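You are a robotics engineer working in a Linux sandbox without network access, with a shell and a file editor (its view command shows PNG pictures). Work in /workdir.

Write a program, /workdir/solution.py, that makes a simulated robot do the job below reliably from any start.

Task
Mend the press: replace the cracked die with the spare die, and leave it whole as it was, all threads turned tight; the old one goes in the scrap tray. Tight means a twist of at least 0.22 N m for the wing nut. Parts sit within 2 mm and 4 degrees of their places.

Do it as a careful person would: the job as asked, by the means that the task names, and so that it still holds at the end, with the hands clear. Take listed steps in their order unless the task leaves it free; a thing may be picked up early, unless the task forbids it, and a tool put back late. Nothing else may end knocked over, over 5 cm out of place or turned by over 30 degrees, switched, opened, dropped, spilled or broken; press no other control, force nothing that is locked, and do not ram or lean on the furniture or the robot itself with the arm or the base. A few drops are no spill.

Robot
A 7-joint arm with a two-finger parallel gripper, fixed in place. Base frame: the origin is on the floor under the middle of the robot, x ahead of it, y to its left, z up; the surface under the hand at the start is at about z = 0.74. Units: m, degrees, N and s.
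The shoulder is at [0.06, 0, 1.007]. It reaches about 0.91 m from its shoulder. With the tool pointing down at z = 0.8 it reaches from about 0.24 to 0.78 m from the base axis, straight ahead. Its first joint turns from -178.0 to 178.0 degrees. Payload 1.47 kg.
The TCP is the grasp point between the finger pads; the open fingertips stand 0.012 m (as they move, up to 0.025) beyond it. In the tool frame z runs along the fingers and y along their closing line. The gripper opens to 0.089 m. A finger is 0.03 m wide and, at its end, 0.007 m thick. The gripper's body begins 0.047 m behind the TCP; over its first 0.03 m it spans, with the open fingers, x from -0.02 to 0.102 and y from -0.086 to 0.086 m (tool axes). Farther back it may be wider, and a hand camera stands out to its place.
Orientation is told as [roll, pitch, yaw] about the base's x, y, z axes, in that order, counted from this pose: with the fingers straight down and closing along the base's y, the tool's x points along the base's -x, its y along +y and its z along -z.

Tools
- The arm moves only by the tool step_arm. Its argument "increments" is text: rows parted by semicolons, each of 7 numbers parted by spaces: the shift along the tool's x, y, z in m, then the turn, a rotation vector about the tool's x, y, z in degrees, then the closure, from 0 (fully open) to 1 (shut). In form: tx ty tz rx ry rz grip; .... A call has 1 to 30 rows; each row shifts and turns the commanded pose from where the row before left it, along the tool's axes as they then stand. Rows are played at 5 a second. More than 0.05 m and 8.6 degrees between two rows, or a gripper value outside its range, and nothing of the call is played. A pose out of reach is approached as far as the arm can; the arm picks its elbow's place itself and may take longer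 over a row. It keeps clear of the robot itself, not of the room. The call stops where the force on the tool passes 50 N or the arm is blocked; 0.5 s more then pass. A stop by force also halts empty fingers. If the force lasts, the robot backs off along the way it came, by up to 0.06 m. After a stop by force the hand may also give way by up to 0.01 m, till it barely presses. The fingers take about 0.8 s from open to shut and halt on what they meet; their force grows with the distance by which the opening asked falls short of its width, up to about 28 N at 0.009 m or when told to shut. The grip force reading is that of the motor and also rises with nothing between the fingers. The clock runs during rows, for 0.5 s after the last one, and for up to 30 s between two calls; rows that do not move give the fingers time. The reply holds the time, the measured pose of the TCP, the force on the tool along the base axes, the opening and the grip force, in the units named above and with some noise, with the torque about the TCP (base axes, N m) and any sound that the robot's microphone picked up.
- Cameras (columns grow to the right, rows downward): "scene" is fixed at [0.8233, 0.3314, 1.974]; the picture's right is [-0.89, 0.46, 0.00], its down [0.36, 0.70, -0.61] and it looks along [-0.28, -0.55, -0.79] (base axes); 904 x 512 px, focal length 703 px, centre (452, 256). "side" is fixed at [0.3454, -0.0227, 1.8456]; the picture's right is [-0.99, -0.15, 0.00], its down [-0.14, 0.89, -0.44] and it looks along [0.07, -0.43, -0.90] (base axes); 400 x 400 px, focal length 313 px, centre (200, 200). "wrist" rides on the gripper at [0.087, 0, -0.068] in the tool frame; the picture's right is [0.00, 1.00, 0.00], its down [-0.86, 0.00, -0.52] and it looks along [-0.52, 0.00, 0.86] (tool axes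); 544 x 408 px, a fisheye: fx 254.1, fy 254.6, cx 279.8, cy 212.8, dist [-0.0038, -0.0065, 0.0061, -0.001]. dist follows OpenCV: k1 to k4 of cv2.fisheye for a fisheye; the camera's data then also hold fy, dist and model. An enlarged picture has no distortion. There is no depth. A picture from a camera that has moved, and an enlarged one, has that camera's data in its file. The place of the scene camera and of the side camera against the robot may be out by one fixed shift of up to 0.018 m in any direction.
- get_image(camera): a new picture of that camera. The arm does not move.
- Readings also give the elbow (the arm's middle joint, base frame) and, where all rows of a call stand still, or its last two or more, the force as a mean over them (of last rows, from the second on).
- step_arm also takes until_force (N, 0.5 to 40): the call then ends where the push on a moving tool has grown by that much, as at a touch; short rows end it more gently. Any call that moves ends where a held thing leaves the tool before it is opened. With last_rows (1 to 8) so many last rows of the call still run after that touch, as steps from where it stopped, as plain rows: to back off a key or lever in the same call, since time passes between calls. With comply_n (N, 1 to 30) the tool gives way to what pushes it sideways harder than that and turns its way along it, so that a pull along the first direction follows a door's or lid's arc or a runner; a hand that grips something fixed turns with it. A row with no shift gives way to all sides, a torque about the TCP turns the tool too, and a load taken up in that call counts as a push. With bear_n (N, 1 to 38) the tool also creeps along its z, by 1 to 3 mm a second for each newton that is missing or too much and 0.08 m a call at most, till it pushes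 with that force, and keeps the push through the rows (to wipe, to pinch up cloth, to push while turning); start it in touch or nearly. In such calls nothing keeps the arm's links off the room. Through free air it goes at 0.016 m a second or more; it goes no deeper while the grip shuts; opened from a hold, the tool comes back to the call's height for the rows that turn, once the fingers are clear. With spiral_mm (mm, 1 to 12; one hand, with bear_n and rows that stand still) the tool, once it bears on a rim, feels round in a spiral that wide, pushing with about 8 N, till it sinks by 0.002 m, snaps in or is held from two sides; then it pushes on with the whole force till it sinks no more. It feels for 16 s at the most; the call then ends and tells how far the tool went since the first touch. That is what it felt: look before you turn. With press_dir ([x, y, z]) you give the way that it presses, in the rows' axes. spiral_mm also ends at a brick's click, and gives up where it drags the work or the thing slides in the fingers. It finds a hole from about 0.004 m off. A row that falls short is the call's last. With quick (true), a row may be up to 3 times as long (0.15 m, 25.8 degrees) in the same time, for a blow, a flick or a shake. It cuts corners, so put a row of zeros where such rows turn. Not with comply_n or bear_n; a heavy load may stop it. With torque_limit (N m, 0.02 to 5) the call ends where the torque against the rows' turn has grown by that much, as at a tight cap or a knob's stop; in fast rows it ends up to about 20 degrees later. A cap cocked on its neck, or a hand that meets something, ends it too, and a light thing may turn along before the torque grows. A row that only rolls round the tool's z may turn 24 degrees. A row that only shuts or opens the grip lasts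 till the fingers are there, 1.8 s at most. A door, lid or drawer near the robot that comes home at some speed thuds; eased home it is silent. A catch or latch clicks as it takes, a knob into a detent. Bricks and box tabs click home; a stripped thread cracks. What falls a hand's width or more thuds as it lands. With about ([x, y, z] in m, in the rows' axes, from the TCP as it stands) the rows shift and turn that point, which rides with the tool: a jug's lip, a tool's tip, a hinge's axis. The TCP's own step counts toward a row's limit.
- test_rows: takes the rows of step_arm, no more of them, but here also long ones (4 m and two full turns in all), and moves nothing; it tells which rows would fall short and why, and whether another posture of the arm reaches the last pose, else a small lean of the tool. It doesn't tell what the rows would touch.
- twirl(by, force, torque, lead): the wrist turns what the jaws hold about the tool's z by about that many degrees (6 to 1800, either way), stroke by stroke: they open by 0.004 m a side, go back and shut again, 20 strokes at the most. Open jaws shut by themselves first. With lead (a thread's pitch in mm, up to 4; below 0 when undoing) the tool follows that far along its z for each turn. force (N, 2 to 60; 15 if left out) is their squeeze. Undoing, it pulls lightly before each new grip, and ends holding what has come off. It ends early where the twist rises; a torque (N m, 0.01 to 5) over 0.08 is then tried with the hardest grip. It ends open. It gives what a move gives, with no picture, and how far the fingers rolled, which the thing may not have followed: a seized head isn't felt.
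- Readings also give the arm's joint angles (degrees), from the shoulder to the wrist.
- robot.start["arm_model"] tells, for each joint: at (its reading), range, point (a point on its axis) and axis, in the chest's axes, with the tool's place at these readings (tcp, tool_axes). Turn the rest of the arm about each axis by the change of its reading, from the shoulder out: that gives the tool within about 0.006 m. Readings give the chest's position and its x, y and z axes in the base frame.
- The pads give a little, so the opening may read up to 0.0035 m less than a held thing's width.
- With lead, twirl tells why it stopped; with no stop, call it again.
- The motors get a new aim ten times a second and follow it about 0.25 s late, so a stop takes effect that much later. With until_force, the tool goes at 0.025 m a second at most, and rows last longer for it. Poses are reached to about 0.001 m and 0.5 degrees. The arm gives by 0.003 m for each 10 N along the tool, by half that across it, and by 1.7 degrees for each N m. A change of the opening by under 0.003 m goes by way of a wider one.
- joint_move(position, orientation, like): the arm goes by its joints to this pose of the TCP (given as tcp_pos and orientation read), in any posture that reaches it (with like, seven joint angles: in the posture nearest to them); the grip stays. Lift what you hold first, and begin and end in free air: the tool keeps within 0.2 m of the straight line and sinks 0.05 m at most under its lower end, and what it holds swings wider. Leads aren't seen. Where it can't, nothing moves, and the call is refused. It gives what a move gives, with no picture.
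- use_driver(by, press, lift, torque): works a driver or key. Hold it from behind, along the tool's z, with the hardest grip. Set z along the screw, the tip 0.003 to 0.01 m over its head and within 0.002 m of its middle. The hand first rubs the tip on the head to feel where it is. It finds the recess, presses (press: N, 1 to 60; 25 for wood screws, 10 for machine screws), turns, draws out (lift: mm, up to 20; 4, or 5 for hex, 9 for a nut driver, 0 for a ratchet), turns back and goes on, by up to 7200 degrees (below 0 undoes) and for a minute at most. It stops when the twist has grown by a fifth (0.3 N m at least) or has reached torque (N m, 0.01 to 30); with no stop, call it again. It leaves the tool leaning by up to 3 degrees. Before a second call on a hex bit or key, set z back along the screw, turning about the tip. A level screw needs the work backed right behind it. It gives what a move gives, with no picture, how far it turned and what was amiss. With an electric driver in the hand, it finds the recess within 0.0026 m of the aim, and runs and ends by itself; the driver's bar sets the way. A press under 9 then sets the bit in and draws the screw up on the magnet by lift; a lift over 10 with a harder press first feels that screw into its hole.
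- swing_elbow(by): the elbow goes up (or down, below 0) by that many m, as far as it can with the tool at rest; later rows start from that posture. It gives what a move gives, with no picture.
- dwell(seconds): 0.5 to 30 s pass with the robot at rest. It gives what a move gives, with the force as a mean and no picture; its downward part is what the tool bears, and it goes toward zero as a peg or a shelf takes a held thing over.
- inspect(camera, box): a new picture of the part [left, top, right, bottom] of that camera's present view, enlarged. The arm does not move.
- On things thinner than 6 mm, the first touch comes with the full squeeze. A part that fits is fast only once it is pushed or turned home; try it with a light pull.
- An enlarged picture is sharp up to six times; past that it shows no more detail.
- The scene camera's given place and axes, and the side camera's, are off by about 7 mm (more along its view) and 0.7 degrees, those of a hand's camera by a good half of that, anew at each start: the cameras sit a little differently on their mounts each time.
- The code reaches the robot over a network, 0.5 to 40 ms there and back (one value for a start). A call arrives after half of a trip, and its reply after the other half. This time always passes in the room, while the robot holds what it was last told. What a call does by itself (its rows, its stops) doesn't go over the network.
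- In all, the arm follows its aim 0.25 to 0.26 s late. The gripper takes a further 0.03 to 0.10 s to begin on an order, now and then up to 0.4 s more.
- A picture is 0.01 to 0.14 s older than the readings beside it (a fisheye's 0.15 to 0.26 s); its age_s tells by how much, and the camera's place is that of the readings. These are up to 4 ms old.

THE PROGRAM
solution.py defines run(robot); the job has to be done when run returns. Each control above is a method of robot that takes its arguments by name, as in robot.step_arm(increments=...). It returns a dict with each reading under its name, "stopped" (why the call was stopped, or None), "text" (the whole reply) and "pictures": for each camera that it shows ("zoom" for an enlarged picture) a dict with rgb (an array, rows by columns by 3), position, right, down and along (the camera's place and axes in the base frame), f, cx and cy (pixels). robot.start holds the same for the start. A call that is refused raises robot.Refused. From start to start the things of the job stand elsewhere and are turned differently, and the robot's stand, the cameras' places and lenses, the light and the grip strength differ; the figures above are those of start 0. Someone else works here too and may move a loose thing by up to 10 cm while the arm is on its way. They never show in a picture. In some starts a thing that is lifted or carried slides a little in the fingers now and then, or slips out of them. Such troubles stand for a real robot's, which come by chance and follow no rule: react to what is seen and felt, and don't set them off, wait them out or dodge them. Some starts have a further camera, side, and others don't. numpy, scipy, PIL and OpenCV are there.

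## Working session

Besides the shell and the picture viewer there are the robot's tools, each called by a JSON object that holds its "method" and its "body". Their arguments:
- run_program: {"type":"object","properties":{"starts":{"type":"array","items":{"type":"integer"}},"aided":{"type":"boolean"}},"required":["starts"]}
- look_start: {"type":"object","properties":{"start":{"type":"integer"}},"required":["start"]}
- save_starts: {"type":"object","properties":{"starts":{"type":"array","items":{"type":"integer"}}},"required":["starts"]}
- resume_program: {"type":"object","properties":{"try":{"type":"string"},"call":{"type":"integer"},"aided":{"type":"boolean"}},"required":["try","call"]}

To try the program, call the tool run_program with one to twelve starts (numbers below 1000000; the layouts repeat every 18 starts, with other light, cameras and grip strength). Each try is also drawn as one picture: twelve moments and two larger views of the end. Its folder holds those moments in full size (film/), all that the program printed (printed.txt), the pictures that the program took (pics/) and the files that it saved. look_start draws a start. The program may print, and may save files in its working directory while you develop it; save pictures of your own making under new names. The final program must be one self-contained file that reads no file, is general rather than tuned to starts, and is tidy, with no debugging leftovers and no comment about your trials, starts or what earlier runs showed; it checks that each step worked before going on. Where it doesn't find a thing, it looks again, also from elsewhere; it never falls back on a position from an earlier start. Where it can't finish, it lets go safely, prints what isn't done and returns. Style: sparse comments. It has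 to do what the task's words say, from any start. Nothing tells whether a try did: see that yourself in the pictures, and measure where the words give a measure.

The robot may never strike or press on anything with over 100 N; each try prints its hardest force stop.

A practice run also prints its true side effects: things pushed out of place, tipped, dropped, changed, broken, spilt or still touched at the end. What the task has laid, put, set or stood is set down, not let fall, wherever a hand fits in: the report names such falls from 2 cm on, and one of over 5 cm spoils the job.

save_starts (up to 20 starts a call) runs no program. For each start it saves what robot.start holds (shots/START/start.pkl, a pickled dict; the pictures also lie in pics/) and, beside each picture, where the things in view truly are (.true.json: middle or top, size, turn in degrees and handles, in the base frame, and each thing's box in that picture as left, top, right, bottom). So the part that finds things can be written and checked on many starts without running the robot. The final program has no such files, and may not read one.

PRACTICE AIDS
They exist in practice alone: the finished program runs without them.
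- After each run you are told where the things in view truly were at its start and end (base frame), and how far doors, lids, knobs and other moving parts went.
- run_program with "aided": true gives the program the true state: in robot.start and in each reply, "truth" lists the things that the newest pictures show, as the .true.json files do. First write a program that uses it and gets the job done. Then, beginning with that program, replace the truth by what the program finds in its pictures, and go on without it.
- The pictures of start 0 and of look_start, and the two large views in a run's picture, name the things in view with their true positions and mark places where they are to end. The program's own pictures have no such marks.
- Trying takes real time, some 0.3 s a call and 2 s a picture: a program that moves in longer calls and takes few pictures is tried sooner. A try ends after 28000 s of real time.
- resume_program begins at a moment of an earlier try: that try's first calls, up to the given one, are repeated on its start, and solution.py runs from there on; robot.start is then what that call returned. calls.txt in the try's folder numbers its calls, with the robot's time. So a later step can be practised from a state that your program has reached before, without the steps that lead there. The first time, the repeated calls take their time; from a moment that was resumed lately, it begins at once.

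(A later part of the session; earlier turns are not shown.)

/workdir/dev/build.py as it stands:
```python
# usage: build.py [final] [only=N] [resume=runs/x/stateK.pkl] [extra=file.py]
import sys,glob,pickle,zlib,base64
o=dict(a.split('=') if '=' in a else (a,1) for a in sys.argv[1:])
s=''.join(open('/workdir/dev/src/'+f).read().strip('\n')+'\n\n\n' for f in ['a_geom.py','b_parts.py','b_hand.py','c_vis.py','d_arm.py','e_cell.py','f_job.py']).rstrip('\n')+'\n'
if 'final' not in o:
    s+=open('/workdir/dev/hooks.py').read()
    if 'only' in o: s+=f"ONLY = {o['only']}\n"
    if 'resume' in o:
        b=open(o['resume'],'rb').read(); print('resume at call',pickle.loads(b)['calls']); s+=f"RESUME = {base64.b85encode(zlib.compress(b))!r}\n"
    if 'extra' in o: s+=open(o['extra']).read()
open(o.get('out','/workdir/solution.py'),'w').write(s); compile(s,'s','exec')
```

```bash
sed -n 1010,1480p /tmp/new.py
```

```text
                    return self.remember(self.arm.look())
        raise Trouble(f"the {part.name} was not found")


# ---------------------------------------------------------------- handling

FINGER_ROOM, FOREARM = 0.018, 0.065
MOST_LEAN = 72


class Handler(Cell):
    """Picks things up and puts them down."""

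    def __init__(self, robot):
        super().__init__(robot)
        self.width, self.bad_spots, self.bad_grips = 0, [], []
        self.hemmed_in = set()

    def grasps(self, part):
        """Ways to grip the part where it is, as (cost, tool pose, width). The plain grip from above costs nothing."""
        R, found = part.pose[:3, :3], []
        for rank, (height, axis, width, depths) in enumerate(part.holds):
            if axis is None:
                first = R[:, 0] if abs(R[2, 2]) > 0.98 else unit(np.cross(R[:, 2], Z))
                lines = [spin(a * R[:, 2]) @ first for a in np.arange(0, 360, 7.5)]
            else:
                lines = [R @ axis, -R @ axis]
                lines += [unit(level(line)) for line in lines if 0.05 < abs(line[2]) < 0.4]
            for line, tilt in product([line for line in lines if abs(line[2]) < 0.95], range(-70, 71, 10)):
                ahead = unit(np.cross(line, -Z))
                axes = np.array([ahead, line, np.cross(ahead, line)]).T @ spin(tilt * Y)
                lean, askew = angle(axes[:, 2], -Z), angle(axes[:, 2], -R[:, 2])
                # To stand the part up the hand leans in turn, which it can do less far toward its camera.
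                unmet = max(askew - (70 if axes[:, 0] @ R[:, 2] > 0 else 42), 0)
                for (k, depth), side in product(enumerate(depths), (0, -1, 1)) if lean < MOST_LEAN else ():
                    pads = side * (PAD - min(depth, 6)) * MM * X + (tip_length(width * MM) - depth * MM) * Z
                    cost = (lean / 6) ** 2 + (askew / 6) ** 2 + 0.3 * unmet ** 2 + 30 * rank + 15 * k + 30 * abs(side)
                    found.append((cost, placed(apply(part.pose, height * MM * Z), axes, pads), width * MM))
        return sorted(found, key=lambda grasp: grasp[0])

    def hover(self, tool, part, T=None):
        """The tool pose drawn back until the fingertips are clear of the part."""
        return tool @ pose((apply(inv(tool), part.skin(T))[:, 2].min() - 0.05) * Z)

    def bite(self, tool, width, part, T):
        """How much of the part lies between the pads; 0 if it is in the way of the hand."""
        if hand_shape(round(width / MM) + 4, True).distance(apply(inv(tool), part.skin(T))).min() < 0:
            return 0
        return min(np.sum(part.shape.distance(pad) < 0) for pad in apply(inv(T) @ tool, pad_points(width)))

    def risk(self, tool, width, part, T):
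        """What speaks against the hand being at this pose with the part at T; infinite if it cannot be there."""
        closed, opened = (hand_shape(round((width + room) / MM), True) for room in (0.004, FINGER_ROOM))
        skin, hover = apply(tool, np.vstack([closed.skin, opened.skin])), self.hover(tool, part, T)
        if angle(tool[:3, 2], -Z) > MOST_LEAN or skin[:, 2].min() < self.table + 1.2 * MM:
            return np.inf
        near = [other for other in self.known(part) if norm(level(other.centre() - tool[:3, 3])) < 0.4]
        points = np.vstack([np.zeros((1, 3)), *[other.skin() for other in near]])
        room = np.minimum(*(hand.distance(apply(inv(tool), points)) for hand in (closed, opened)))
        if room.min() < 0.6 * MM or any(other.shape.distance(apply(inv(other.pose), skin)).min() < 0.6 * MM for other in near):
            return np.inf
        bite, q = np.inf if part is self.held else self.bite(tool, width, part, T), self.arm.joints(tool)
        if bite < 2 or q is None or self.arm.joints(hover) is None or norm(points[:, None] - self.arm.forearm(q)).min() < FOREARM:
            return np.inf
        back, passed = hover[:3, 3] - tool[:3, 3], points if part is self.held else np.vstack([points, part.skin(T)])
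        for way in (0 * Z, 0.15 * back, 0.4 * back, back, back + 0.05 * Z, back + 0.12 * Z):
            if opened.distance(apply(inv(tool), passed - way)).min() < 0:
                return np.inf
        if self.arm.above(hover, self.table + 0.33) is None:
            return np.inf
        tight = max(0, 3 - room[points[:, 2] > skin[:, 2].min()].min(initial=1) / 0.005)
        blind = np.mean(self.unseen(skin) & (skin[:, 2] < self.table + 0.28))
        failed = sum(alike(tool, bad, 0.03, 15) for bad in self.bad_grips)
        return (q[6] / 130) ** 2 + 3 * tight ** 2 + 8 * blind + 200 * blind ** 2 + 40 * failed + max(20 - bite, 0)

    def choose(self, part, grasps, places):
        """The best of the grasps with the best of the places, both sorted by cost, as (tool pose, width, place)."""
        risks, best, choice = {}, np.inf, None

        def risk(tool, width, T):
            key = (*np.round(tool[:3].ravel() * 200), width)
            if key not in risks:
                risks[key] = self.risk(tool, width, part, T)
            return risks[key]

        for cost, tool, width in grasps:
            if cost >= best or len(risks) > 6000:
                break
            cost += 0 if part is self.held else risk(tool, width, part.pose)
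            for extra, place in places:
                if cost + extra >= best:
                    break
                total = cost + extra + risk(place @ inv(part.pose) @ tool, width, place)
                if total < best:
                    best, choice = total, (tool, width, place)
        return choice

    def any_grasp(self, part):
        return self.choose(part, self.grasps(part), [(0, part.pose)])

    def take_hold(self, part):
        arm = self.arm
        arm.fingers(0)
        if arm.opening < 1.5 * MM or not -4 * MM < arm.opening - self.width < 3.5 * MM:
            arm.fingers(self.width + FINGER_ROOM)
            self.lose(part)
        self.held, self.in_hand, arm.hold = part, inv(arm.tool) @ part.pose, arm.opening

    def grip(self, part, places=None, plain=False):
        """Close the fingers on the part. Returns which of the places this grasp suits, if any."""
        arm = self.arm
        for _ in range(4):
            grasps = [grasp for grasp in self.grasps(part) if grasp[0] < 0.1 or not plain]
            suited = places and self.choose(part, grasps, places)
            choice = suited or (self.choose(part, grasps, [(0, part.pose)]) if plain and not places else self.any_grasp(part))
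            if choice is None:
                self.hemmed_in.add(part)
                self.lose(part)
            tool, self.width, place = choice
            arm.fingers(self.width + FINGER_ROOM)
            self.travel(self.hover(tool, part))
            before = part.pose
            self.confirm(part, STANDING if angle(before[:3, 2], Z) < 0.1 else LYING)
            if norm(part.centre() - part.centre(before)) < 0.004:
                break
        tool = part.pose @ inv(before) @ tool
        self.travel(self.hover(tool, part))
        self.bad_grips.append(tool)
        if arm.feel(tool, 5, 0.005) and norm(arm.tool[:3, 3] - tool[:3, 3]) > 1.5 * MM:
            self.lose(part)
        arm.settle(tool, 0.7 * MM)
        self.take_hold(part)
        self.bad_grips.pop()
        self.hemmed_in.discard(part)
        contact = apply(self.in_hand, np.outer([hold[0] for hold in part.holds if hold[2] * MM == self.width], MM * Z))
        self.in_hand[1, 3] -= contact[0, 1]
        return place if suited else None

    def lift(self):
        arm, part = self.arm, self.held
        if arm.feel(shifted(arm.aim, (part.entry + 0.01) * Z), 14, 0.004):
            self.release()
            self.lose(part)
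        if part in self.mounted:
            self.mounted.remove(part)

    def carry(self, place, gap):
        """Bring the held part to a height over a place."""
        self.travel(shifted(place, gap * Z) @ inv(self.in_hand))

    def let_go(self):
        if self.held not in self.mounted:
            self.held.pose = self.arm.tool @ self.in_hand
        self.held = self.arm.hold = None
        self.arm.set_fingers(self.width + FINGER_ROOM)

    def release(self):
        arm, part = self.arm, self.held
        self.let_go()
        arm.play([arm.row()] * 2)
        arm.move(self.hover(arm.aim, part), 0.015, rest=1)

    def parking(self, part):
        """Places for the held part, by cost. One that is held askew may be set down leaning, or on its side."""
        spots = [(40 + i / 2, spot) for i, spot in enumerate(self.free_spots(part, 10))]
        if part is self.cracked and self.tray not in self.missing:
            spots.append((0, apply(self.tray.pose, TRAY_FLOOR * Z)))
        approach, places = self.in_hand[2, :3], []
        hand = apply(inv(self.in_hand), hand_shape(round(self.width / MM) + 4, True).skin)
        for lean in (0, 8, 16, 24, 32, 90, 120) if angle(approach, -Z) > 20 else (0,):
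            R = spin(lean * unit(np.cross(approach, -Z)))
            short = max((part.shape.skin @ R[2]).min() - (hand @ R[2]).min() + 1.5 * MM, 0)
            for (cost, spot), yaw in product(spots, range(0, 360, 30)) if short < 0.017 else ():
                cost += 0.1 * lean ** 2 + 3 * short / MM + 20 * sum(norm(spot - bad) < 0.06 for bad in self.bad_spots)
                places.append((cost, part.resting(spot + short * Z, spin(yaw * Z) @ R)))
        return sorted(places, key=lambda pair: pair[0])

    def in_tray(self, p):
        return np.abs(apply(inv(self.tray.pose), p)).max() < 0.055

    def set_down(self):
        """Stand the held part on the table, or the cracked die in the tray."""
        arm, part = self.arm, self.held
        part.pose = arm.tool @ self.in_hand
        choice = self.choose(part, [(0, arm.tool, self.width)], self.parking(part))
        if choice is None:
            raise Trouble(f"there is no room for the {part.name}")
        place, tray = choice[2], self.tray.pose
        self.carry(place, 0.05)
        if self.in_tray(part.centre(place)):
            self.confirm(self.tray)
            place = self.tray.pose @ inv(tray) @ place
            self.carry(place, 0.05)
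        self.sight_held(self.look_at(part))
        spot = level(part.centre(place)) + part.skin(place)[:, 2].min() * Z
        if self.risk(place @ inv(self.in_hand), self.width, part, place) == np.inf:
            place = part.resting(spot, part.pose[:3, :3])
        tool = place @ inv(self.in_hand)
        arm.move(shifted(tool, (arm.aim[2, 3] - tool[2, 3]) * Z))
        if not arm.feel(shifted(tool, 0.012 * Z), 3, 0.005):
            arm.feel(shifted(tool, -0.008 * Z), 2.5)
        if arm.tool[2, 3] > tool[2, 3] + 0.015:
            self.bad_spots.append(spot)
            raise Trouble(f"something is in the way of the {part.name}")
        self.release()
        part.pose = upright(part.pose, self.table + TRAY_FLOOR * self.in_tray(spot) + part.foot)
        self.confirm(part)

    def insert(self, place, short=0.0):
        """Lower the held part onto the press, peck by peck, until it is within short of its seat."""
        arm, part = self.arm, self.held
        on_stand, gap = inv(self.stand.pose) @ place, part.entry
        self.carry(place, gap + 0.02)
        rings = [(r, 360 * k / n) for r, n in ((0, 2), (0.6, 4), (1.2, 6)) for k in range(n)]
        for i, (radius, way) in enumerate(rings):
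            if i in (0, 1, 6):
                view = self.look_at(part, self.stand, margin=0)
                self.sight_held(view)
                self.sight(self.stand, view)
            place = shifted(self.stand.pose @ on_stand, radius * MM * spin(way * Z) @ unit(level(arm.tool[:3, 0])))
            tool = place @ inv(self.in_hand)
            if i == 0 and self.risk(shifted(tool, short * Z), self.width, part, place) == np.inf:
                raise Trouble(f"the {part.name} has slid in the fingers")
            if i and norm(level(tool[:3, 3] - arm.aim[:3, 3])) > 0.004:
                gap = part.entry
                arm.move(shifted(arm.aim, 0.02 * Z))
            arm.move(shifted(tool, (arm.aim[2, 3] - tool[2, 3]) * Z), rest=1)
            ready = shifted(tool, (gap + 0.002) * Z)
            if arm.aim[2, 3] < ready[2, 3] + 0.002 or not arm.feel(ready, 3):
                arm.settle(ready)
                arm.feel(shifted(arm.aim, -(gap + 0.006) * Z), 3)
            gap = arm.tool[2, 3] - tool[2, 3]
            if gap < short + 0.0018:
                return
            arm.move(shifted(arm.aim, 0.002 * Z))
        raise Trouble(f"the {part.name} does not go in")


# ------------------------------------------------------------------ the job

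SWING = 90  # how far the last joint goes either way in a stroke
TIGHT = 0.3


class Job(Handler):

    def __init__(self, robot):
        super().__init__(robot)
        self.scrapped = False
        self.loose = self.nuts[::-1]

    # Threads

    def height(self, nut):
        return nut.pose[2, 3] - self.seat(nut)[2, 3]

    def on_stud(self, nut, height):
        return pose(self.seat(nut)[:3, 3] + height * Z, spin(heading(nut.pose[:3, 0]) * Z))

    def wrist_angle(self):
        return self.arm.reply["joint angles"][6]

    def turn(self, degrees, lead=PITCH, pace=22.5, **options):
        """Turn the held nut along its thread; positive tightens. Returns True if the twist stopped it."""
        arm, nut, count = self.arm, self.held, int(abs(degrees) / pace) + 1
        axis = self.in_hand if pace <= 8 else pose(R=DOWN)  # only a pure roll may go faster
        step = axis @ pose(-lead * degrees / 360 / count * Z, spin(-degrees / count * Z)) @ inv(axis)
        before = heading(arm.tool[:3, 0])
        stopped = arm.play([arm.row(step[:3, 3], rotvec(step[:3, :3]))] * count, **options)
        done = wrap(before - heading(arm.tool[:3, 0]) - degrees / 2) + degrees / 2
        nut.pose = nut.pose @ pose(-lead * done / 360 * Z, spin(-done * Z))
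        return stopped

    def swing_back(self, way):
        """Let go of the wings and take them again half a turn further round."""
        arm, nut, known = self.arm, self.held, self.held.pose
        self.let_go()
        nut.pose = known
        arm.play([arm.row(), arm.row(-0.012 * Z), arm.row()] + [arm.row(turn=way * 22.5 * Z)] * 8)
        tool = max((tool for cost, tool, _ in self.grasps(nut) if cost < 0.1), key=lambda tool: tool[:3, 0] @ arm.aim[:3, 0])
        arm.play([arm.row()] + arm.line(tool, 0.007))
        self.take_hold(nut)

    def wind(self, degrees, **options):
        """Turn the held nut down by any angle, with new grips where the wrist runs out."""
        while degrees > 1:
            if SWING - self.wrist_angle() < min(degrees, 20):
                self.swing_back(-1)
            stroke = min(degrees, max(SWING - self.wrist_angle(), 20))
            if self.turn(stroke, **options):
                return
            degrees -= stroke

    def comes_up(self, undo=0):
        """Pull lightly on the held nut while undoing it by some degrees, and see whether the hand rises."""
        arm = self.arm
        low = arm.tool[2, 3]
        arm.move(shifted(arm.aim, (low + 0.0042 - arm.aim[2, 3]) * Z), rest=2)
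        if arm.tool[2, 3] - low < 0.002 and undo > 0:
            self.turn(-undo, pace=12, torque_limit=0.2)
        if arm.tool[2, 3] - low > 0.0022:
            return True
        arm.move(shifted(arm.aim, (arm.tool[2, 3] - 0.0003 - arm.aim[2, 3]) * Z))
        return False

    def unscrew(self, nut):
        nut.pose = self.on_stud(nut, self.height(nut))
        self.grip(nut, plain=True)
        for _ in range(20):
            stroke = max(SWING + self.wrist_angle(), 0)
            if nut in self.mounted and self.height(nut) < THREAD_START - 0.002:
                self.turn(-stroke)
            elif self.comes_up(stroke):
                return
            self.swing_back(1)
        raise Trouble(f"the {nut.name} does not come off")

    def start_thread(self, nut):
        """Turn the nut forward under a light push, until it holds."""
        arm = self.arm
        nut.pose = arm.tool @ self.in_hand
        for _ in range(3):
            nut.pose = self.on_stud(nut, THREAD_START)
            arm.move(shifted(arm.aim, -0.0015 * Z))
            self.turn(max(SWING - self.wrist_angle(), 60), pace=8, torque_limit=0.2)
            if not self.comes_up():
                return
            self.turn(-SWING - self.wrist_angle(), 0, 8, torque_limit=0.15)
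            arm.feel(shifted(arm.aim, -0.009 * Z), 3)
        raise Trouble(f"the {nut.name} does not take the thread")

    def screw_on(self, nut):
        self.start_thread(nut)
        self.mounted.append(nut)
        self.swing_back(-1)
        self.wind(360 * self.height(nut) / PITCH - 30, torque_limit=0.2)
        self.release()
        if self.height(nut) > 0.002:
            self.clear_away(nut)

    def twist(self):
        moments = []
        for _ in range(4):
            self.arm.rest()
            moments.append(self.arm.reply["moment"][2])
        return np.mean(moments)

    # Steps

    def clear_away(self, part):
        """Take a part from wherever it is and stand it on the table, or the cracked die in the tray."""
        if part is not self.held:
            off = inv(self.seat(part)) @ part.pose
            if part in self.nuts and norm(off[:2, 3]) < 0.003 and -0.003 < off[2, 3] < 0.01 and angle(off[:3, 2], Z) < 10:
                self.unscrew(part)
            else:
                self.grip(part)
            self.lift()
        self.set_down()
        self.scrapped |= part is self.cracked and self.in_tray(part.centre())

    def put_on(self, part):
        if part in self.nuts:
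            seats = [(0, self.seat(part) @ pose(R=spin(yaw * Z))) for yaw in range(0, 360, 30)]
        else:
            seats = [(0 if i == 0 or part is self.spare else 10, T) for i, T in enumerate(part.turns(self.seat(part)))]
        place = self.grip(part, seats, plain=part in self.nuts)
        self.lift()
        if place is None:
            return self.set_down()
        if part in self.nuts:
            self.insert(place, THREAD_START)
            return self.screw_on(part)
        self.insert(place)
        self.release()
        part.pose = upright(part.pose, place[2, 3])
        self.confirm(part)
        if norm(part.pose[:3, 3] - self.seat(part)[:3, 3]) > 0.003:
            self.lose(part)
        part.pose = pose(self.seat(part)[:3, 3], part.pose[:3, :3])
        self.mounted.append(part)

    def tighten(self, nut):
        """Draw a nut up a little. The bridge rocks on the barrel, so the nuts take turns until both are tight."""
        arm, idle = self.arm, self.twist()
        self.grip(nut, plain=True)
        self.loose.reverse()
        for _ in range(7):
            self.wind(4.5, pace=8)
            if arm.reply["moment"][2] - idle > TIGHT and self.twist() - idle > TIGHT:
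                self.loose.remove(nut)
                break
        self.release()

    def next_step(self):
        """What is to be done now, as (method, part), or None at the end."""
        if self.held:
            return self.clear_away, self.held
        for part in self.parts:
            if part in self.missing:
                return self.find_press if part is self.stand else self.find, part
        for part in self.parts[2:]:
            if part not in self.mounted:
                if part in self.hemmed_in:
                    return self.clear_away, self.mounted[-1] if self.mounted and not self.any_grasp(part) else part
                if not (self.scrapped if part is self.cracked else self.stands(part)):
                    return self.clear_away, part
        if not self.scrapped:
            return self.clear_away, self.mounted[-1]
        for part in (self.spare, self.barrel, self.bridge, *self.nuts):
            if part not in self.mounted:
                return self.put_on, part
        return (self.tighten, self.loose[0]) if self.loose else None

    def recover(self):
        """Find out what is left in the fingers, and get clear of the work."""
        arm, part = self.arm, self.held
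        arm.rest(1)
        if part and arm.opening < 1.5 * MM:
            if part in self.mounted:
                self.mounted.remove(part)
            self.missing[part] = (part.centre(arm.held_at @ self.in_hand) + part.centre(arm.tool @ self.in_hand)) / 2
            self.held = arm.hold = None
        elif part in self.mounted:
            self.release()
        elif part:
            arm.hold = arm.opening
        goal = shifted(arm.tool, 0.05 * (Z if self.held else -arm.tool[:3, 2]))
        if arm.joints(goal) is not None and arm.feel(goal, 14, 0.005) and self.held:
            self.release()
            self.missing[part] = part.centre()

    def work(self):
        patience = Counter()
        while (step := self.next_step()) and patience[step] < 12:
            patience[step] += 1
            if not self.attempt(*step):
                patience[step] += 1
                any(self.attempt(self.recover) for _ in range(2))

    def attempt(self, step, *parts):
        try:
            step(*parts)
        except (Trouble, self.robot.Refused, ValueError) as trouble:
            print(f"Setback: {trouble}")
            return False
        return True

    def withdraw(self):
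        arm, part = self.arm, self.held
        if part:
            arm.feel(shifted(arm.aim, (self.table - arm.aim[2, 3]) * Z), 3, 0.005)
            self.release()
        goal = arm.above(arm.aim, self.table + 0.36)
        if goal is not None:
            arm.move(goal)

    def left_undone(self):
        undone = [] if self.scrapped else ["the cracked die is not in the scrap tray"]
        undone += [f"the {part.name} is not on the press"
                   for part in (self.spare, self.barrel, self.bridge, *self.nuts) if part not in self.mounted]
        return undone + [f"the {nut.name} is not tight" for nut in self.loose if nut in self.mounted and self.scrapped]


def run(robot):
    job = Job(robot)
    job.work()
    job.attempt(job.withdraw)
    undone = job.left_undone()
    print("Not done: " + "; ".join(undone) if undone else "The press is mended.")
```

```bash
cd /workdir; ls runs | tail -14; ls runs/030_start208 runs/030_start208/film; cat runs/030_start208/printed.txt; cat dev/lg.sh dev/dr.sh; cat dev/x_drop.py; cat dev/hooks.py
```

```text
029_start160
029_start161
030_start200
030_start201
030_start202
030_start203
030_start204
030_start205
030_start206
030_start207
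030_start208
030_start209
030_start210
030_start211
runs/030_start208:
calls.txt
film
film.png
pics
printed.txt
solution.py

runs/030_start208/film:
00_0s.png
01_41s.png
02_87s.png
03_149s.png
04_213s.png
05_297s.png
06_415s.png
07_583s.png
08_758s.png
09_936s.png
10_1095s.png
11_1263s.png
put_on: the held thing left the tool; the commanded pose is now the measured one
clear_away: the spare die is not where it should be
put_on: the second wing nut does not go in
The press is mended.
#!/bin/bash
# lg.sh run [from] [to] : short log; with from/to shows every call
if [ -z "$2" ]; then grep -v '   \. \|likely_places\|green_spots' /workdir/runs/$1/log.txt | cut -c1-220
else awk -v a=$2 -v b=$3 '{n=substr($1,2)+0} n>=a&&n<=b' /workdir/runs/$1/log.txt | sed "s/{'position'[^}]*}//" | cut -c1-240; fi
#!/bin/bash
# dr.sh run : one line per drop
python3 - "$1" <<'PY'
import re,sys
out=[]
for l in open(f'/workdir/runs/{sys.argv[1]}/log.txt'):
    m=re.match(r'\[(\d+) \d+\] (\S+) (.*)',l)
    if not m: continue
    c,k,r=m.groups()
    if k=='DROP': out.append(f'\n  @{c} {r[0]}:')
    elif k=='recognise' and out: out.append('r'+re.search(r'\] ([\d.]+) tilt',r).group(1))
    elif k=='find' and out:
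        p=re.search(r'\[(.*?)\]',r).group(1).split(); e=re.search(r'err \[(.*?)\].*truetilt (\S+)',r); t=re.search(r'tilt (\S+)',r).group(1)
        out.append(f"F(z{float(p[2])-740:.0f} t{float(t):.0f}" + (f"/{e.group(2)} e{sum(float(x)**2 for x in e.group(1).split())**.5:.1f})" if e else ')'))
    elif k=='choose' and out:
        g=re.search(r"'lean', (\d+).*, (\d+)\) \(",r); out.append('none' if not g else f'g{g.group(1)}>{g.group(2)}')
    elif k=='TROUBLE' and out and 'dev drop' not in r: out.append(f'T@{c}['+' '.join(r.split('<')[1].split()[-2:])+']')
print(sys.argv[1],' '.join(out))
PY
# deliberate drops (dev only). PLAN: layout -> (part index, kinds)
Dev.plan = None
_set_down = Handler.set_down
def set_down(self):
    arm, part = self.arm, self.held
    if not (Dev.plan and part is Dev.target and Dev.armed): return _set_down(self)
    kind, rng = Dev.plan.pop(0), Dev.rng; Dev.armed = False
    for _ in range(200):
        if kind == 't':
            spots = self.free_spots(part, 10); p = spots[rng.integers(min(5, len(spots)))] + (part.radius + rng.uniform(0.05, 0.08)) * Z
            R = spin(rng.uniform(0, 360) * Z) @ spin(rng.uniform(45, 70) * spin(rng.uniform(0, 360) * Z) @ X)
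        else:
            d = rng.uniform(0.01, 0.05) if kind == 's' else rng.uniform(0.04, 0.12)
            p = self.on_table(self.seat(part)[:3, 3]) + spin(rng.uniform(0, 360) * Z) @ X * d
            p[2] = max([self.table + 0.2] + [o.skin()[:, 2].max() for o in self.known(part)]) + 0.03 + part.middle[2] + part.foot
            R = spin(rng.uniform(0, 360) * Z)
        T = placed(p, R, part.middle); tool = T @ inv(self.in_hand)
        if self.risk(tool, self.width, part, T) < np.inf: break
    self.travel(tool); log('DROP', kind, part.name, p * 1000, round(angle(R[:, 2], Z)))
    hold, arm.hold = arm.hold, None
    arm.fingers(self.width + 0.03); arm.rest(1); arm.fingers(0); arm.hold = hold
    raise Trouble('dev drop')
Handler.set_down = set_down
_next2 = _next
def _next(self):
    s = _next2(self)
    if Dev.plan is None and Dev.step == 3:
        n = layout(); i, kinds = PLAN[n]; Dev.target, Dev.plan, Dev.rng, Dev.armed = self.parts[i], list(kinds), np.random.default_rng(n + SEED), True; log('LAYOUT', n)
    if Dev.plan is not None and not self.held and not self.missing:
        t = Dev.target
        if t not in self.mounted and (self.stands(t) or t is self.cracked and self.scrapped):
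            if not Dev.plan: raise Abort('plan done')
            Dev.armed = True; self.scrapped = False
            return self.clear_away, t
    return s
def work(self):
    while (step := self.next_step()):
        if not self.attempt(*step): any(self.attempt(self.recover) for _ in range(2))
Job.work = work
LIMIT = 1300


# ===== DEV HOOKS =====
import pickle, time, traceback, base64, zlib, io
np.set_printoptions(precision=2, suppress=True, linewidth=200)
LOG = open('log.txt', 'w', buffering=1)
class Dev: truth = []; calls = 0; t = 0; job = None; npic = 0; score = []
def log(*a): print(f'[{Dev.calls} {Dev.t:.0f}]', *a, file=LOG)
class Spy:
    def __init__(s, r): s.r, s.start, s.Refused = r, r.start, r.Refused
    def __getattr__(s, name):
        def call(**k):
            Dev.calls += 1
            try: rep = getattr(s.r, name)(**k)
            except s.r.Refused as e: log('REFUSED', name, k, e); raise
            Dev.t = rep.get('t', Dev.t)
            if rep.get('truth') is not None: Dev.truth = rep['truth']
            if 'tcp_pos' in rep and name not in ('get_image', 'inspect'):
                o = {a: b for a, b in k.items() if a not in ('increments', 'like')}
                snd = rep['text'].split('1.0]]')[-1].strip().replace('\n', ' ')
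                log('   .', name[:5], k.get('increments', '').count(';') + 1, o or '', rep['tcp_pos'], rep['orientation'], 'F', rep.get('mean force', rep['contact_force']), 'M', rep['moment'], 'op', rep['opening'], 'j', rep['joint angles'][2], rep['joint angles'][6], 'STOP ' + rep['stopped'] if rep['stopped'] else '', snd[-120:] if 'sound' in snd or 'heard' in snd else '')
                j = Dev.job
                if j and j.held and rep.get('truth'):
                    t = true_of(j.held, np.array(rep['tcp_pos']))
                    if t:
                        R = Rotation.from_euler('xyz', rep['orientation'], degrees=True).as_matrix() @ DOWN
                        e = R.T @ (np.array(t['centre']) - rep['tcp_pos']) - apply(j.in_hand, j.held.middle)
                        if norm(e) > 0.002: log('      SLID', j.held.name, e * 1000, t['centre'], t['tilt'])
            return rep
        return call
NAMES = {'press': 'press stand', 'barrel': 'brass barrel', 'bridge': 'press bridge', 'first wing nut': 'wing nut', 'second wing nut': 'wing nut'}
def true_of(part, near):
    ts = [t for t in Dev.truth if t['name'] == NAMES.get(part.name, part.name) and 'centre' in t]
    return min(ts, key=lambda t: norm(np.array(t['centre']) - near), default=None)
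def versus(part):
    if part.pose is None: return 'none'
    c = part.centre(); t = true_of(part, c); s = f'{c * 1000} yaw {heading(part.pose[:3, 0]):.1f} tilt {angle(part.pose[:3, 2], Z):.1f}'
    if t: s += f" | err {(c - t['centre']) * 1000} yaw {wrap(heading(part.pose[:3, 0]) - t['yaw'], part.symmetry or 360):.1f} truetilt {t['tilt']}"
    return s
def watch(cls, name, after=None, before=None):
    f = getattr(cls, name)
    def g(self, *a, **k):
        if before: before(self, *a, **k)
        t0 = time.process_time(); n = len(Dev.score); r = f(self, *a, **k)
        if after and after(self, r, *a, **k): log(name, *after(self, r, *a, **k), f'({time.process_time() - t0:.1f}s)', np.array(Dev.score[n:][:8]))
        return r
    g.__name__ = name; setattr(cls, name, g)
_fit = fit
def fit(*a, **k):
    r = _fit(*a, **k); Dev.score.append(r[1]); return r
_look = Arm.look
def look(self, points=None):
    v = _look(self, points); j = Dev.job
    with open('views.pkl', 'ab') as f:
        pickle.dump(dict(call=Dev.calls, lens={k: x for k, x in v.lens.items() if k != 'rgb'}, png=cv2.imencode('.png', v.rgb)[1], tool=v.tool, camera=v.camera, opening=v.opening, truth=Dev.truth, state=state(j, False)), f)
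    return v
Arm.look = look
watch(Cell, 'sight', lambda s, r, p, *a, **k: (p.name, r, versus(p)))
watch(Cell, 'sight_held', lambda s, r, v: (s.held.name, r, versus(s.held), 'inhand', s.in_hand[:3, 3] * 1000, s.in_hand[:3, 2] * 57.3))
watch(Cell, 'find', lambda s, r, p, *a: (p.name, versus(p)))
watch(Cell, 'likely_places', lambda s, r, p, *a: (p.name, len(r), [np.round(T, 3).tolist() for T in r[:4]]))
watch(Cell, 'calibrate', lambda s, r, *a: (r, versus(s.stand), 'mount', (inv(s.arm.nominal_mount) @ s.arm.mount)[:3, 3] * 1000, rotvec((inv(s.arm.nominal_mount) @ s.arm.mount)[:3, :3])))
watch(Cell, 'feel_height', lambda s, r: (s.table, versus(s.stand)))
watch(Cell, 'green_spots', lambda s, r, *a: (r,))
watch(Handler, 'choose', lambda s, r, p, *a: (p.name, None if r is None else (round(heading(r[0][:3, 0])), 'lean', round(angle(r[0][:3, 2], -Z)), 'w', r[1], 'tcp', (inv(p.pose) @ r[0])[:3, 3] * 1000, r[2][:3, 3] * 1000, round(heading(r[2][:3, 0])), round(angle(r[2][:3, 2], Z)))))
watch(Handler, 'take_hold', lambda s, r, p: (p.name, s.arm.opening) if s.width > 0.005 else ())
watch(Job, 'twist', lambda s, r: (round(r, 3), s.held and round(s.height(s.held) * 1000, 2)))
watch(Job, 'comes_up', lambda s, r, *a: (r, a, round(s.height(s.held) * 1000, 2)))
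watch(Cell, 'recognise', lambda s, r, p, q, v: (p.name, q * 1000, round(r[1], 2), 'tilt', round(angle(r[0][:3, 2], Z))))
watch(Arm, 'settle', lambda s, r, g, *a: ((s.tool[:3, 3] - g[:3, 3]) * 1000, rotvec(s.tool[:3, :3] @ g[:3, :3].T)))
def state(j, full=True):
    d = dict(loose=[j.parts.index(p) for p in j.loose], poses=[p.pose for p in j.parts], missing={j.parts.index(p): x for p, x in j.missing.items()}, extra={k: getattr(j, k) for k in ('scrapped', 'bad_spots', 'bad_grips') if hasattr(j, k)}, mounted=[j.parts.index(p) for p in j.mounted], held=j.held and j.parts.index(j.held), in_hand=j.in_hand, wood=j.wood, table=j.table, width=getattr(j, 'width', 0),
             arm={k: getattr(j.arm, k) for k in ('aim', 'hold', 'held_at', 'closure', 'mount', 'nominal_mount', 'model')})
    d['hemmed'] = [j.parts.index(p) for p in j.hemmed_in]
    if full:
        d['survey'] = [({k: x for k, x in v.lens.items() if k != 'rgb'}, cv2.imencode('.jpg', v.rgb, [cv2.IMWRITE_JPEG_QUALITY, 90])[1], v.tool, v.camera, v.opening, cv2.imencode('.png', np.uint8(m))[1]) for v, m in j.survey]
    return d
def restore(j, d):
    for p, T in zip(j.parts, d['poses']): p.pose = p.pose if T is None else T
    j.missing = {j.parts[i]: x for i, x in d.get('missing', {i: None for i, T in enumerate(d['poses']) if T is None}).items()}
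    j.hemmed_in = {j.parts[i] for i in d.get('hemmed', [])}
    if 'loose' in d: j.loose = [j.parts[i] for i in d['loose']]
    for k, x in d.get('extra', {}).items(): setattr(j, k, x)
    j.mounted = [j.parts[i] for i in d['mounted']]; j.held = d['held'] and j.parts[d['held']]
    j.in_hand, j.wood, j.table, j.width = d['in_hand'], d['wood'], d['table'], d['width']
    for k, x in d['arm'].items(): setattr(j.arm, k, x)
    j.survey = []
    for lens, jpg, tool, cam, op, m in d.get('survey', []):
        v = View({**lens, 'rgb': cv2.imdecode(jpg, 1)}, tool, op); v.camera = cam; j.survey.append((v, cv2.imdecode(m, 0) > 0))
RESUME = None
ONLY = None
Dev.step = 0
class Abort(BaseException): pass
_next = Job.next_step
def next_step(self):
    s = _next(self)
    pickle.dump({**state(self), 'step': Dev.step, 'calls': Dev.calls}, open(f'state{Dev.step}.pkl', 'wb'))
    if s: log('=====', Dev.step, s[0].__name__, s[1].name)
    if Dev.step == ONLY or Dev.t > LIMIT: raise Abort('limit')
    Dev.step += 1
    return s
Job.next_step = next_step
def attempt(self, step, *parts):
    try: step(*parts)
    except (Trouble, self.robot.Refused) as e:
        log('TROUBLE', step.__name__, str(e)[:100], '<', ' '.join(f.name for f in traceback.extract_tb(e.__traceback__)[1:] if f.name != 'g'))
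        Dev.troubles += 1
        if 'not found' in str(e): raise Abort(str(e))
        return False
    return True
Job.attempt = attempt
Dev.troubles = 0
LIMIT = 2600
def after(job): pass
def run(robot):
    spy = Spy(robot)
    if RESUME:
        d = pickle.loads(zlib.decompress(base64.b85decode(RESUME))); Dev.step = d['step']; Dev.calls = d['calls']
        spy.start = {**robot.start, 'arm_model': d['arm']['model'], 'pictures': {'wrist': {**d['survey'][0][0], 'rgb': np.zeros((408, 544, 3), np.uint8)}}}
    job = Dev.job = Job(spy)
    if RESUME: restore(job, d)
    try:
        job.work(); after(job); job.withdraw()
        print('end', job.left_undone(), Dev.troubles, Dev.calls, Dev.t)
    except (Exception, Abort) as e:
        log(traceback.format_exc()); print('FAILED step', Dev.step, repr(e)[:100], Dev.calls, Dev.t)
```

View /workdir/runs/030_start208/film.png

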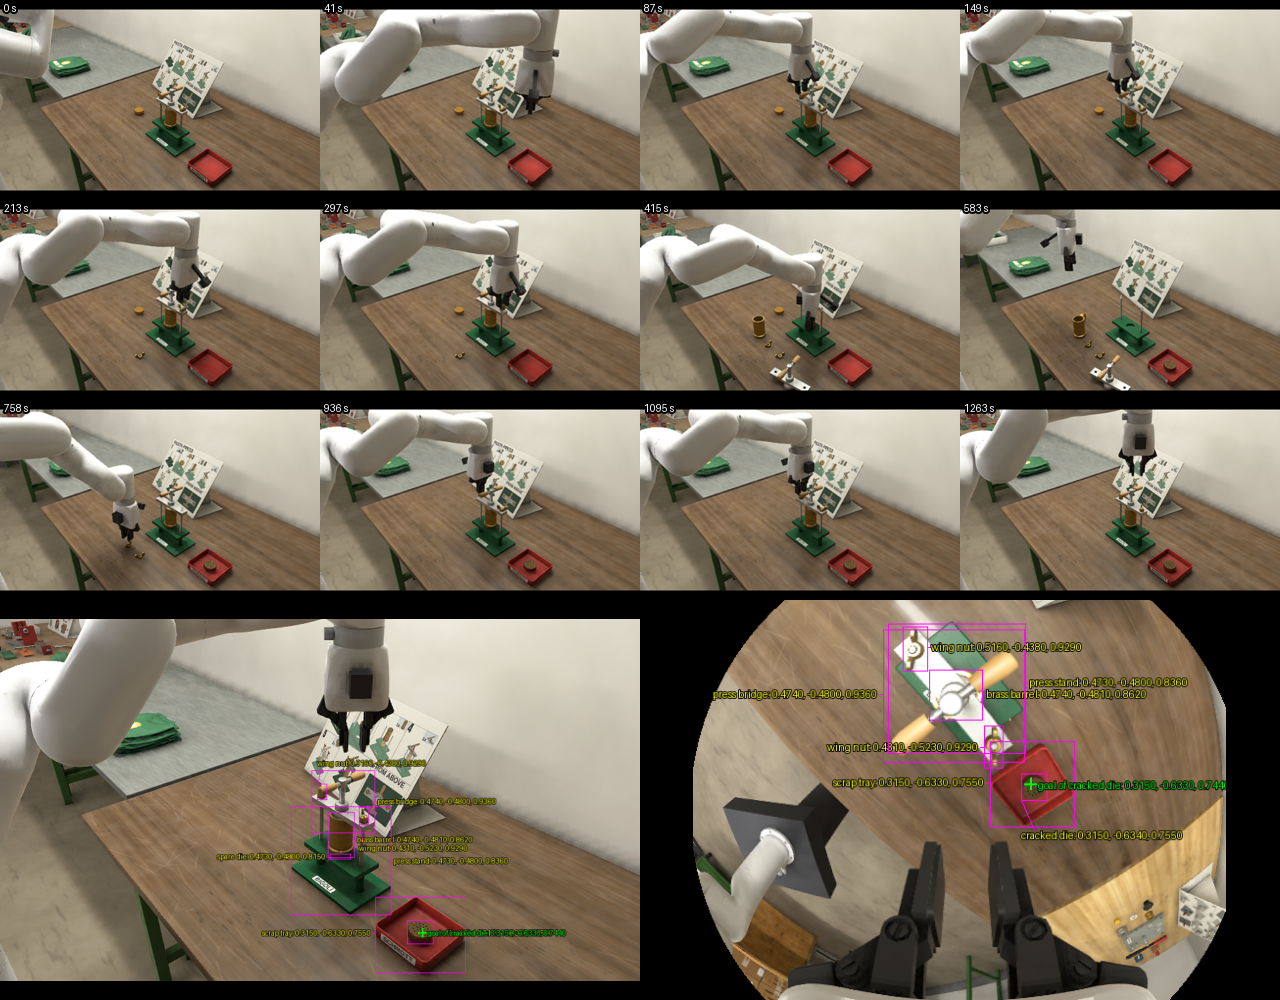

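```bash
cd /workdir; python3 dev/build.py final; cp solution.py dev/cand_031.py; awk 'length>130{print FILENAME":"FNR": "length}' solution.py; ls pics | head; ls start0/pics
```

```text
solution.py:466: 138
solution.py:975: 131
000_scene.json
000_scene.png
000_side.json
000_side.png
000_wrist.json
000_wrist.png
```

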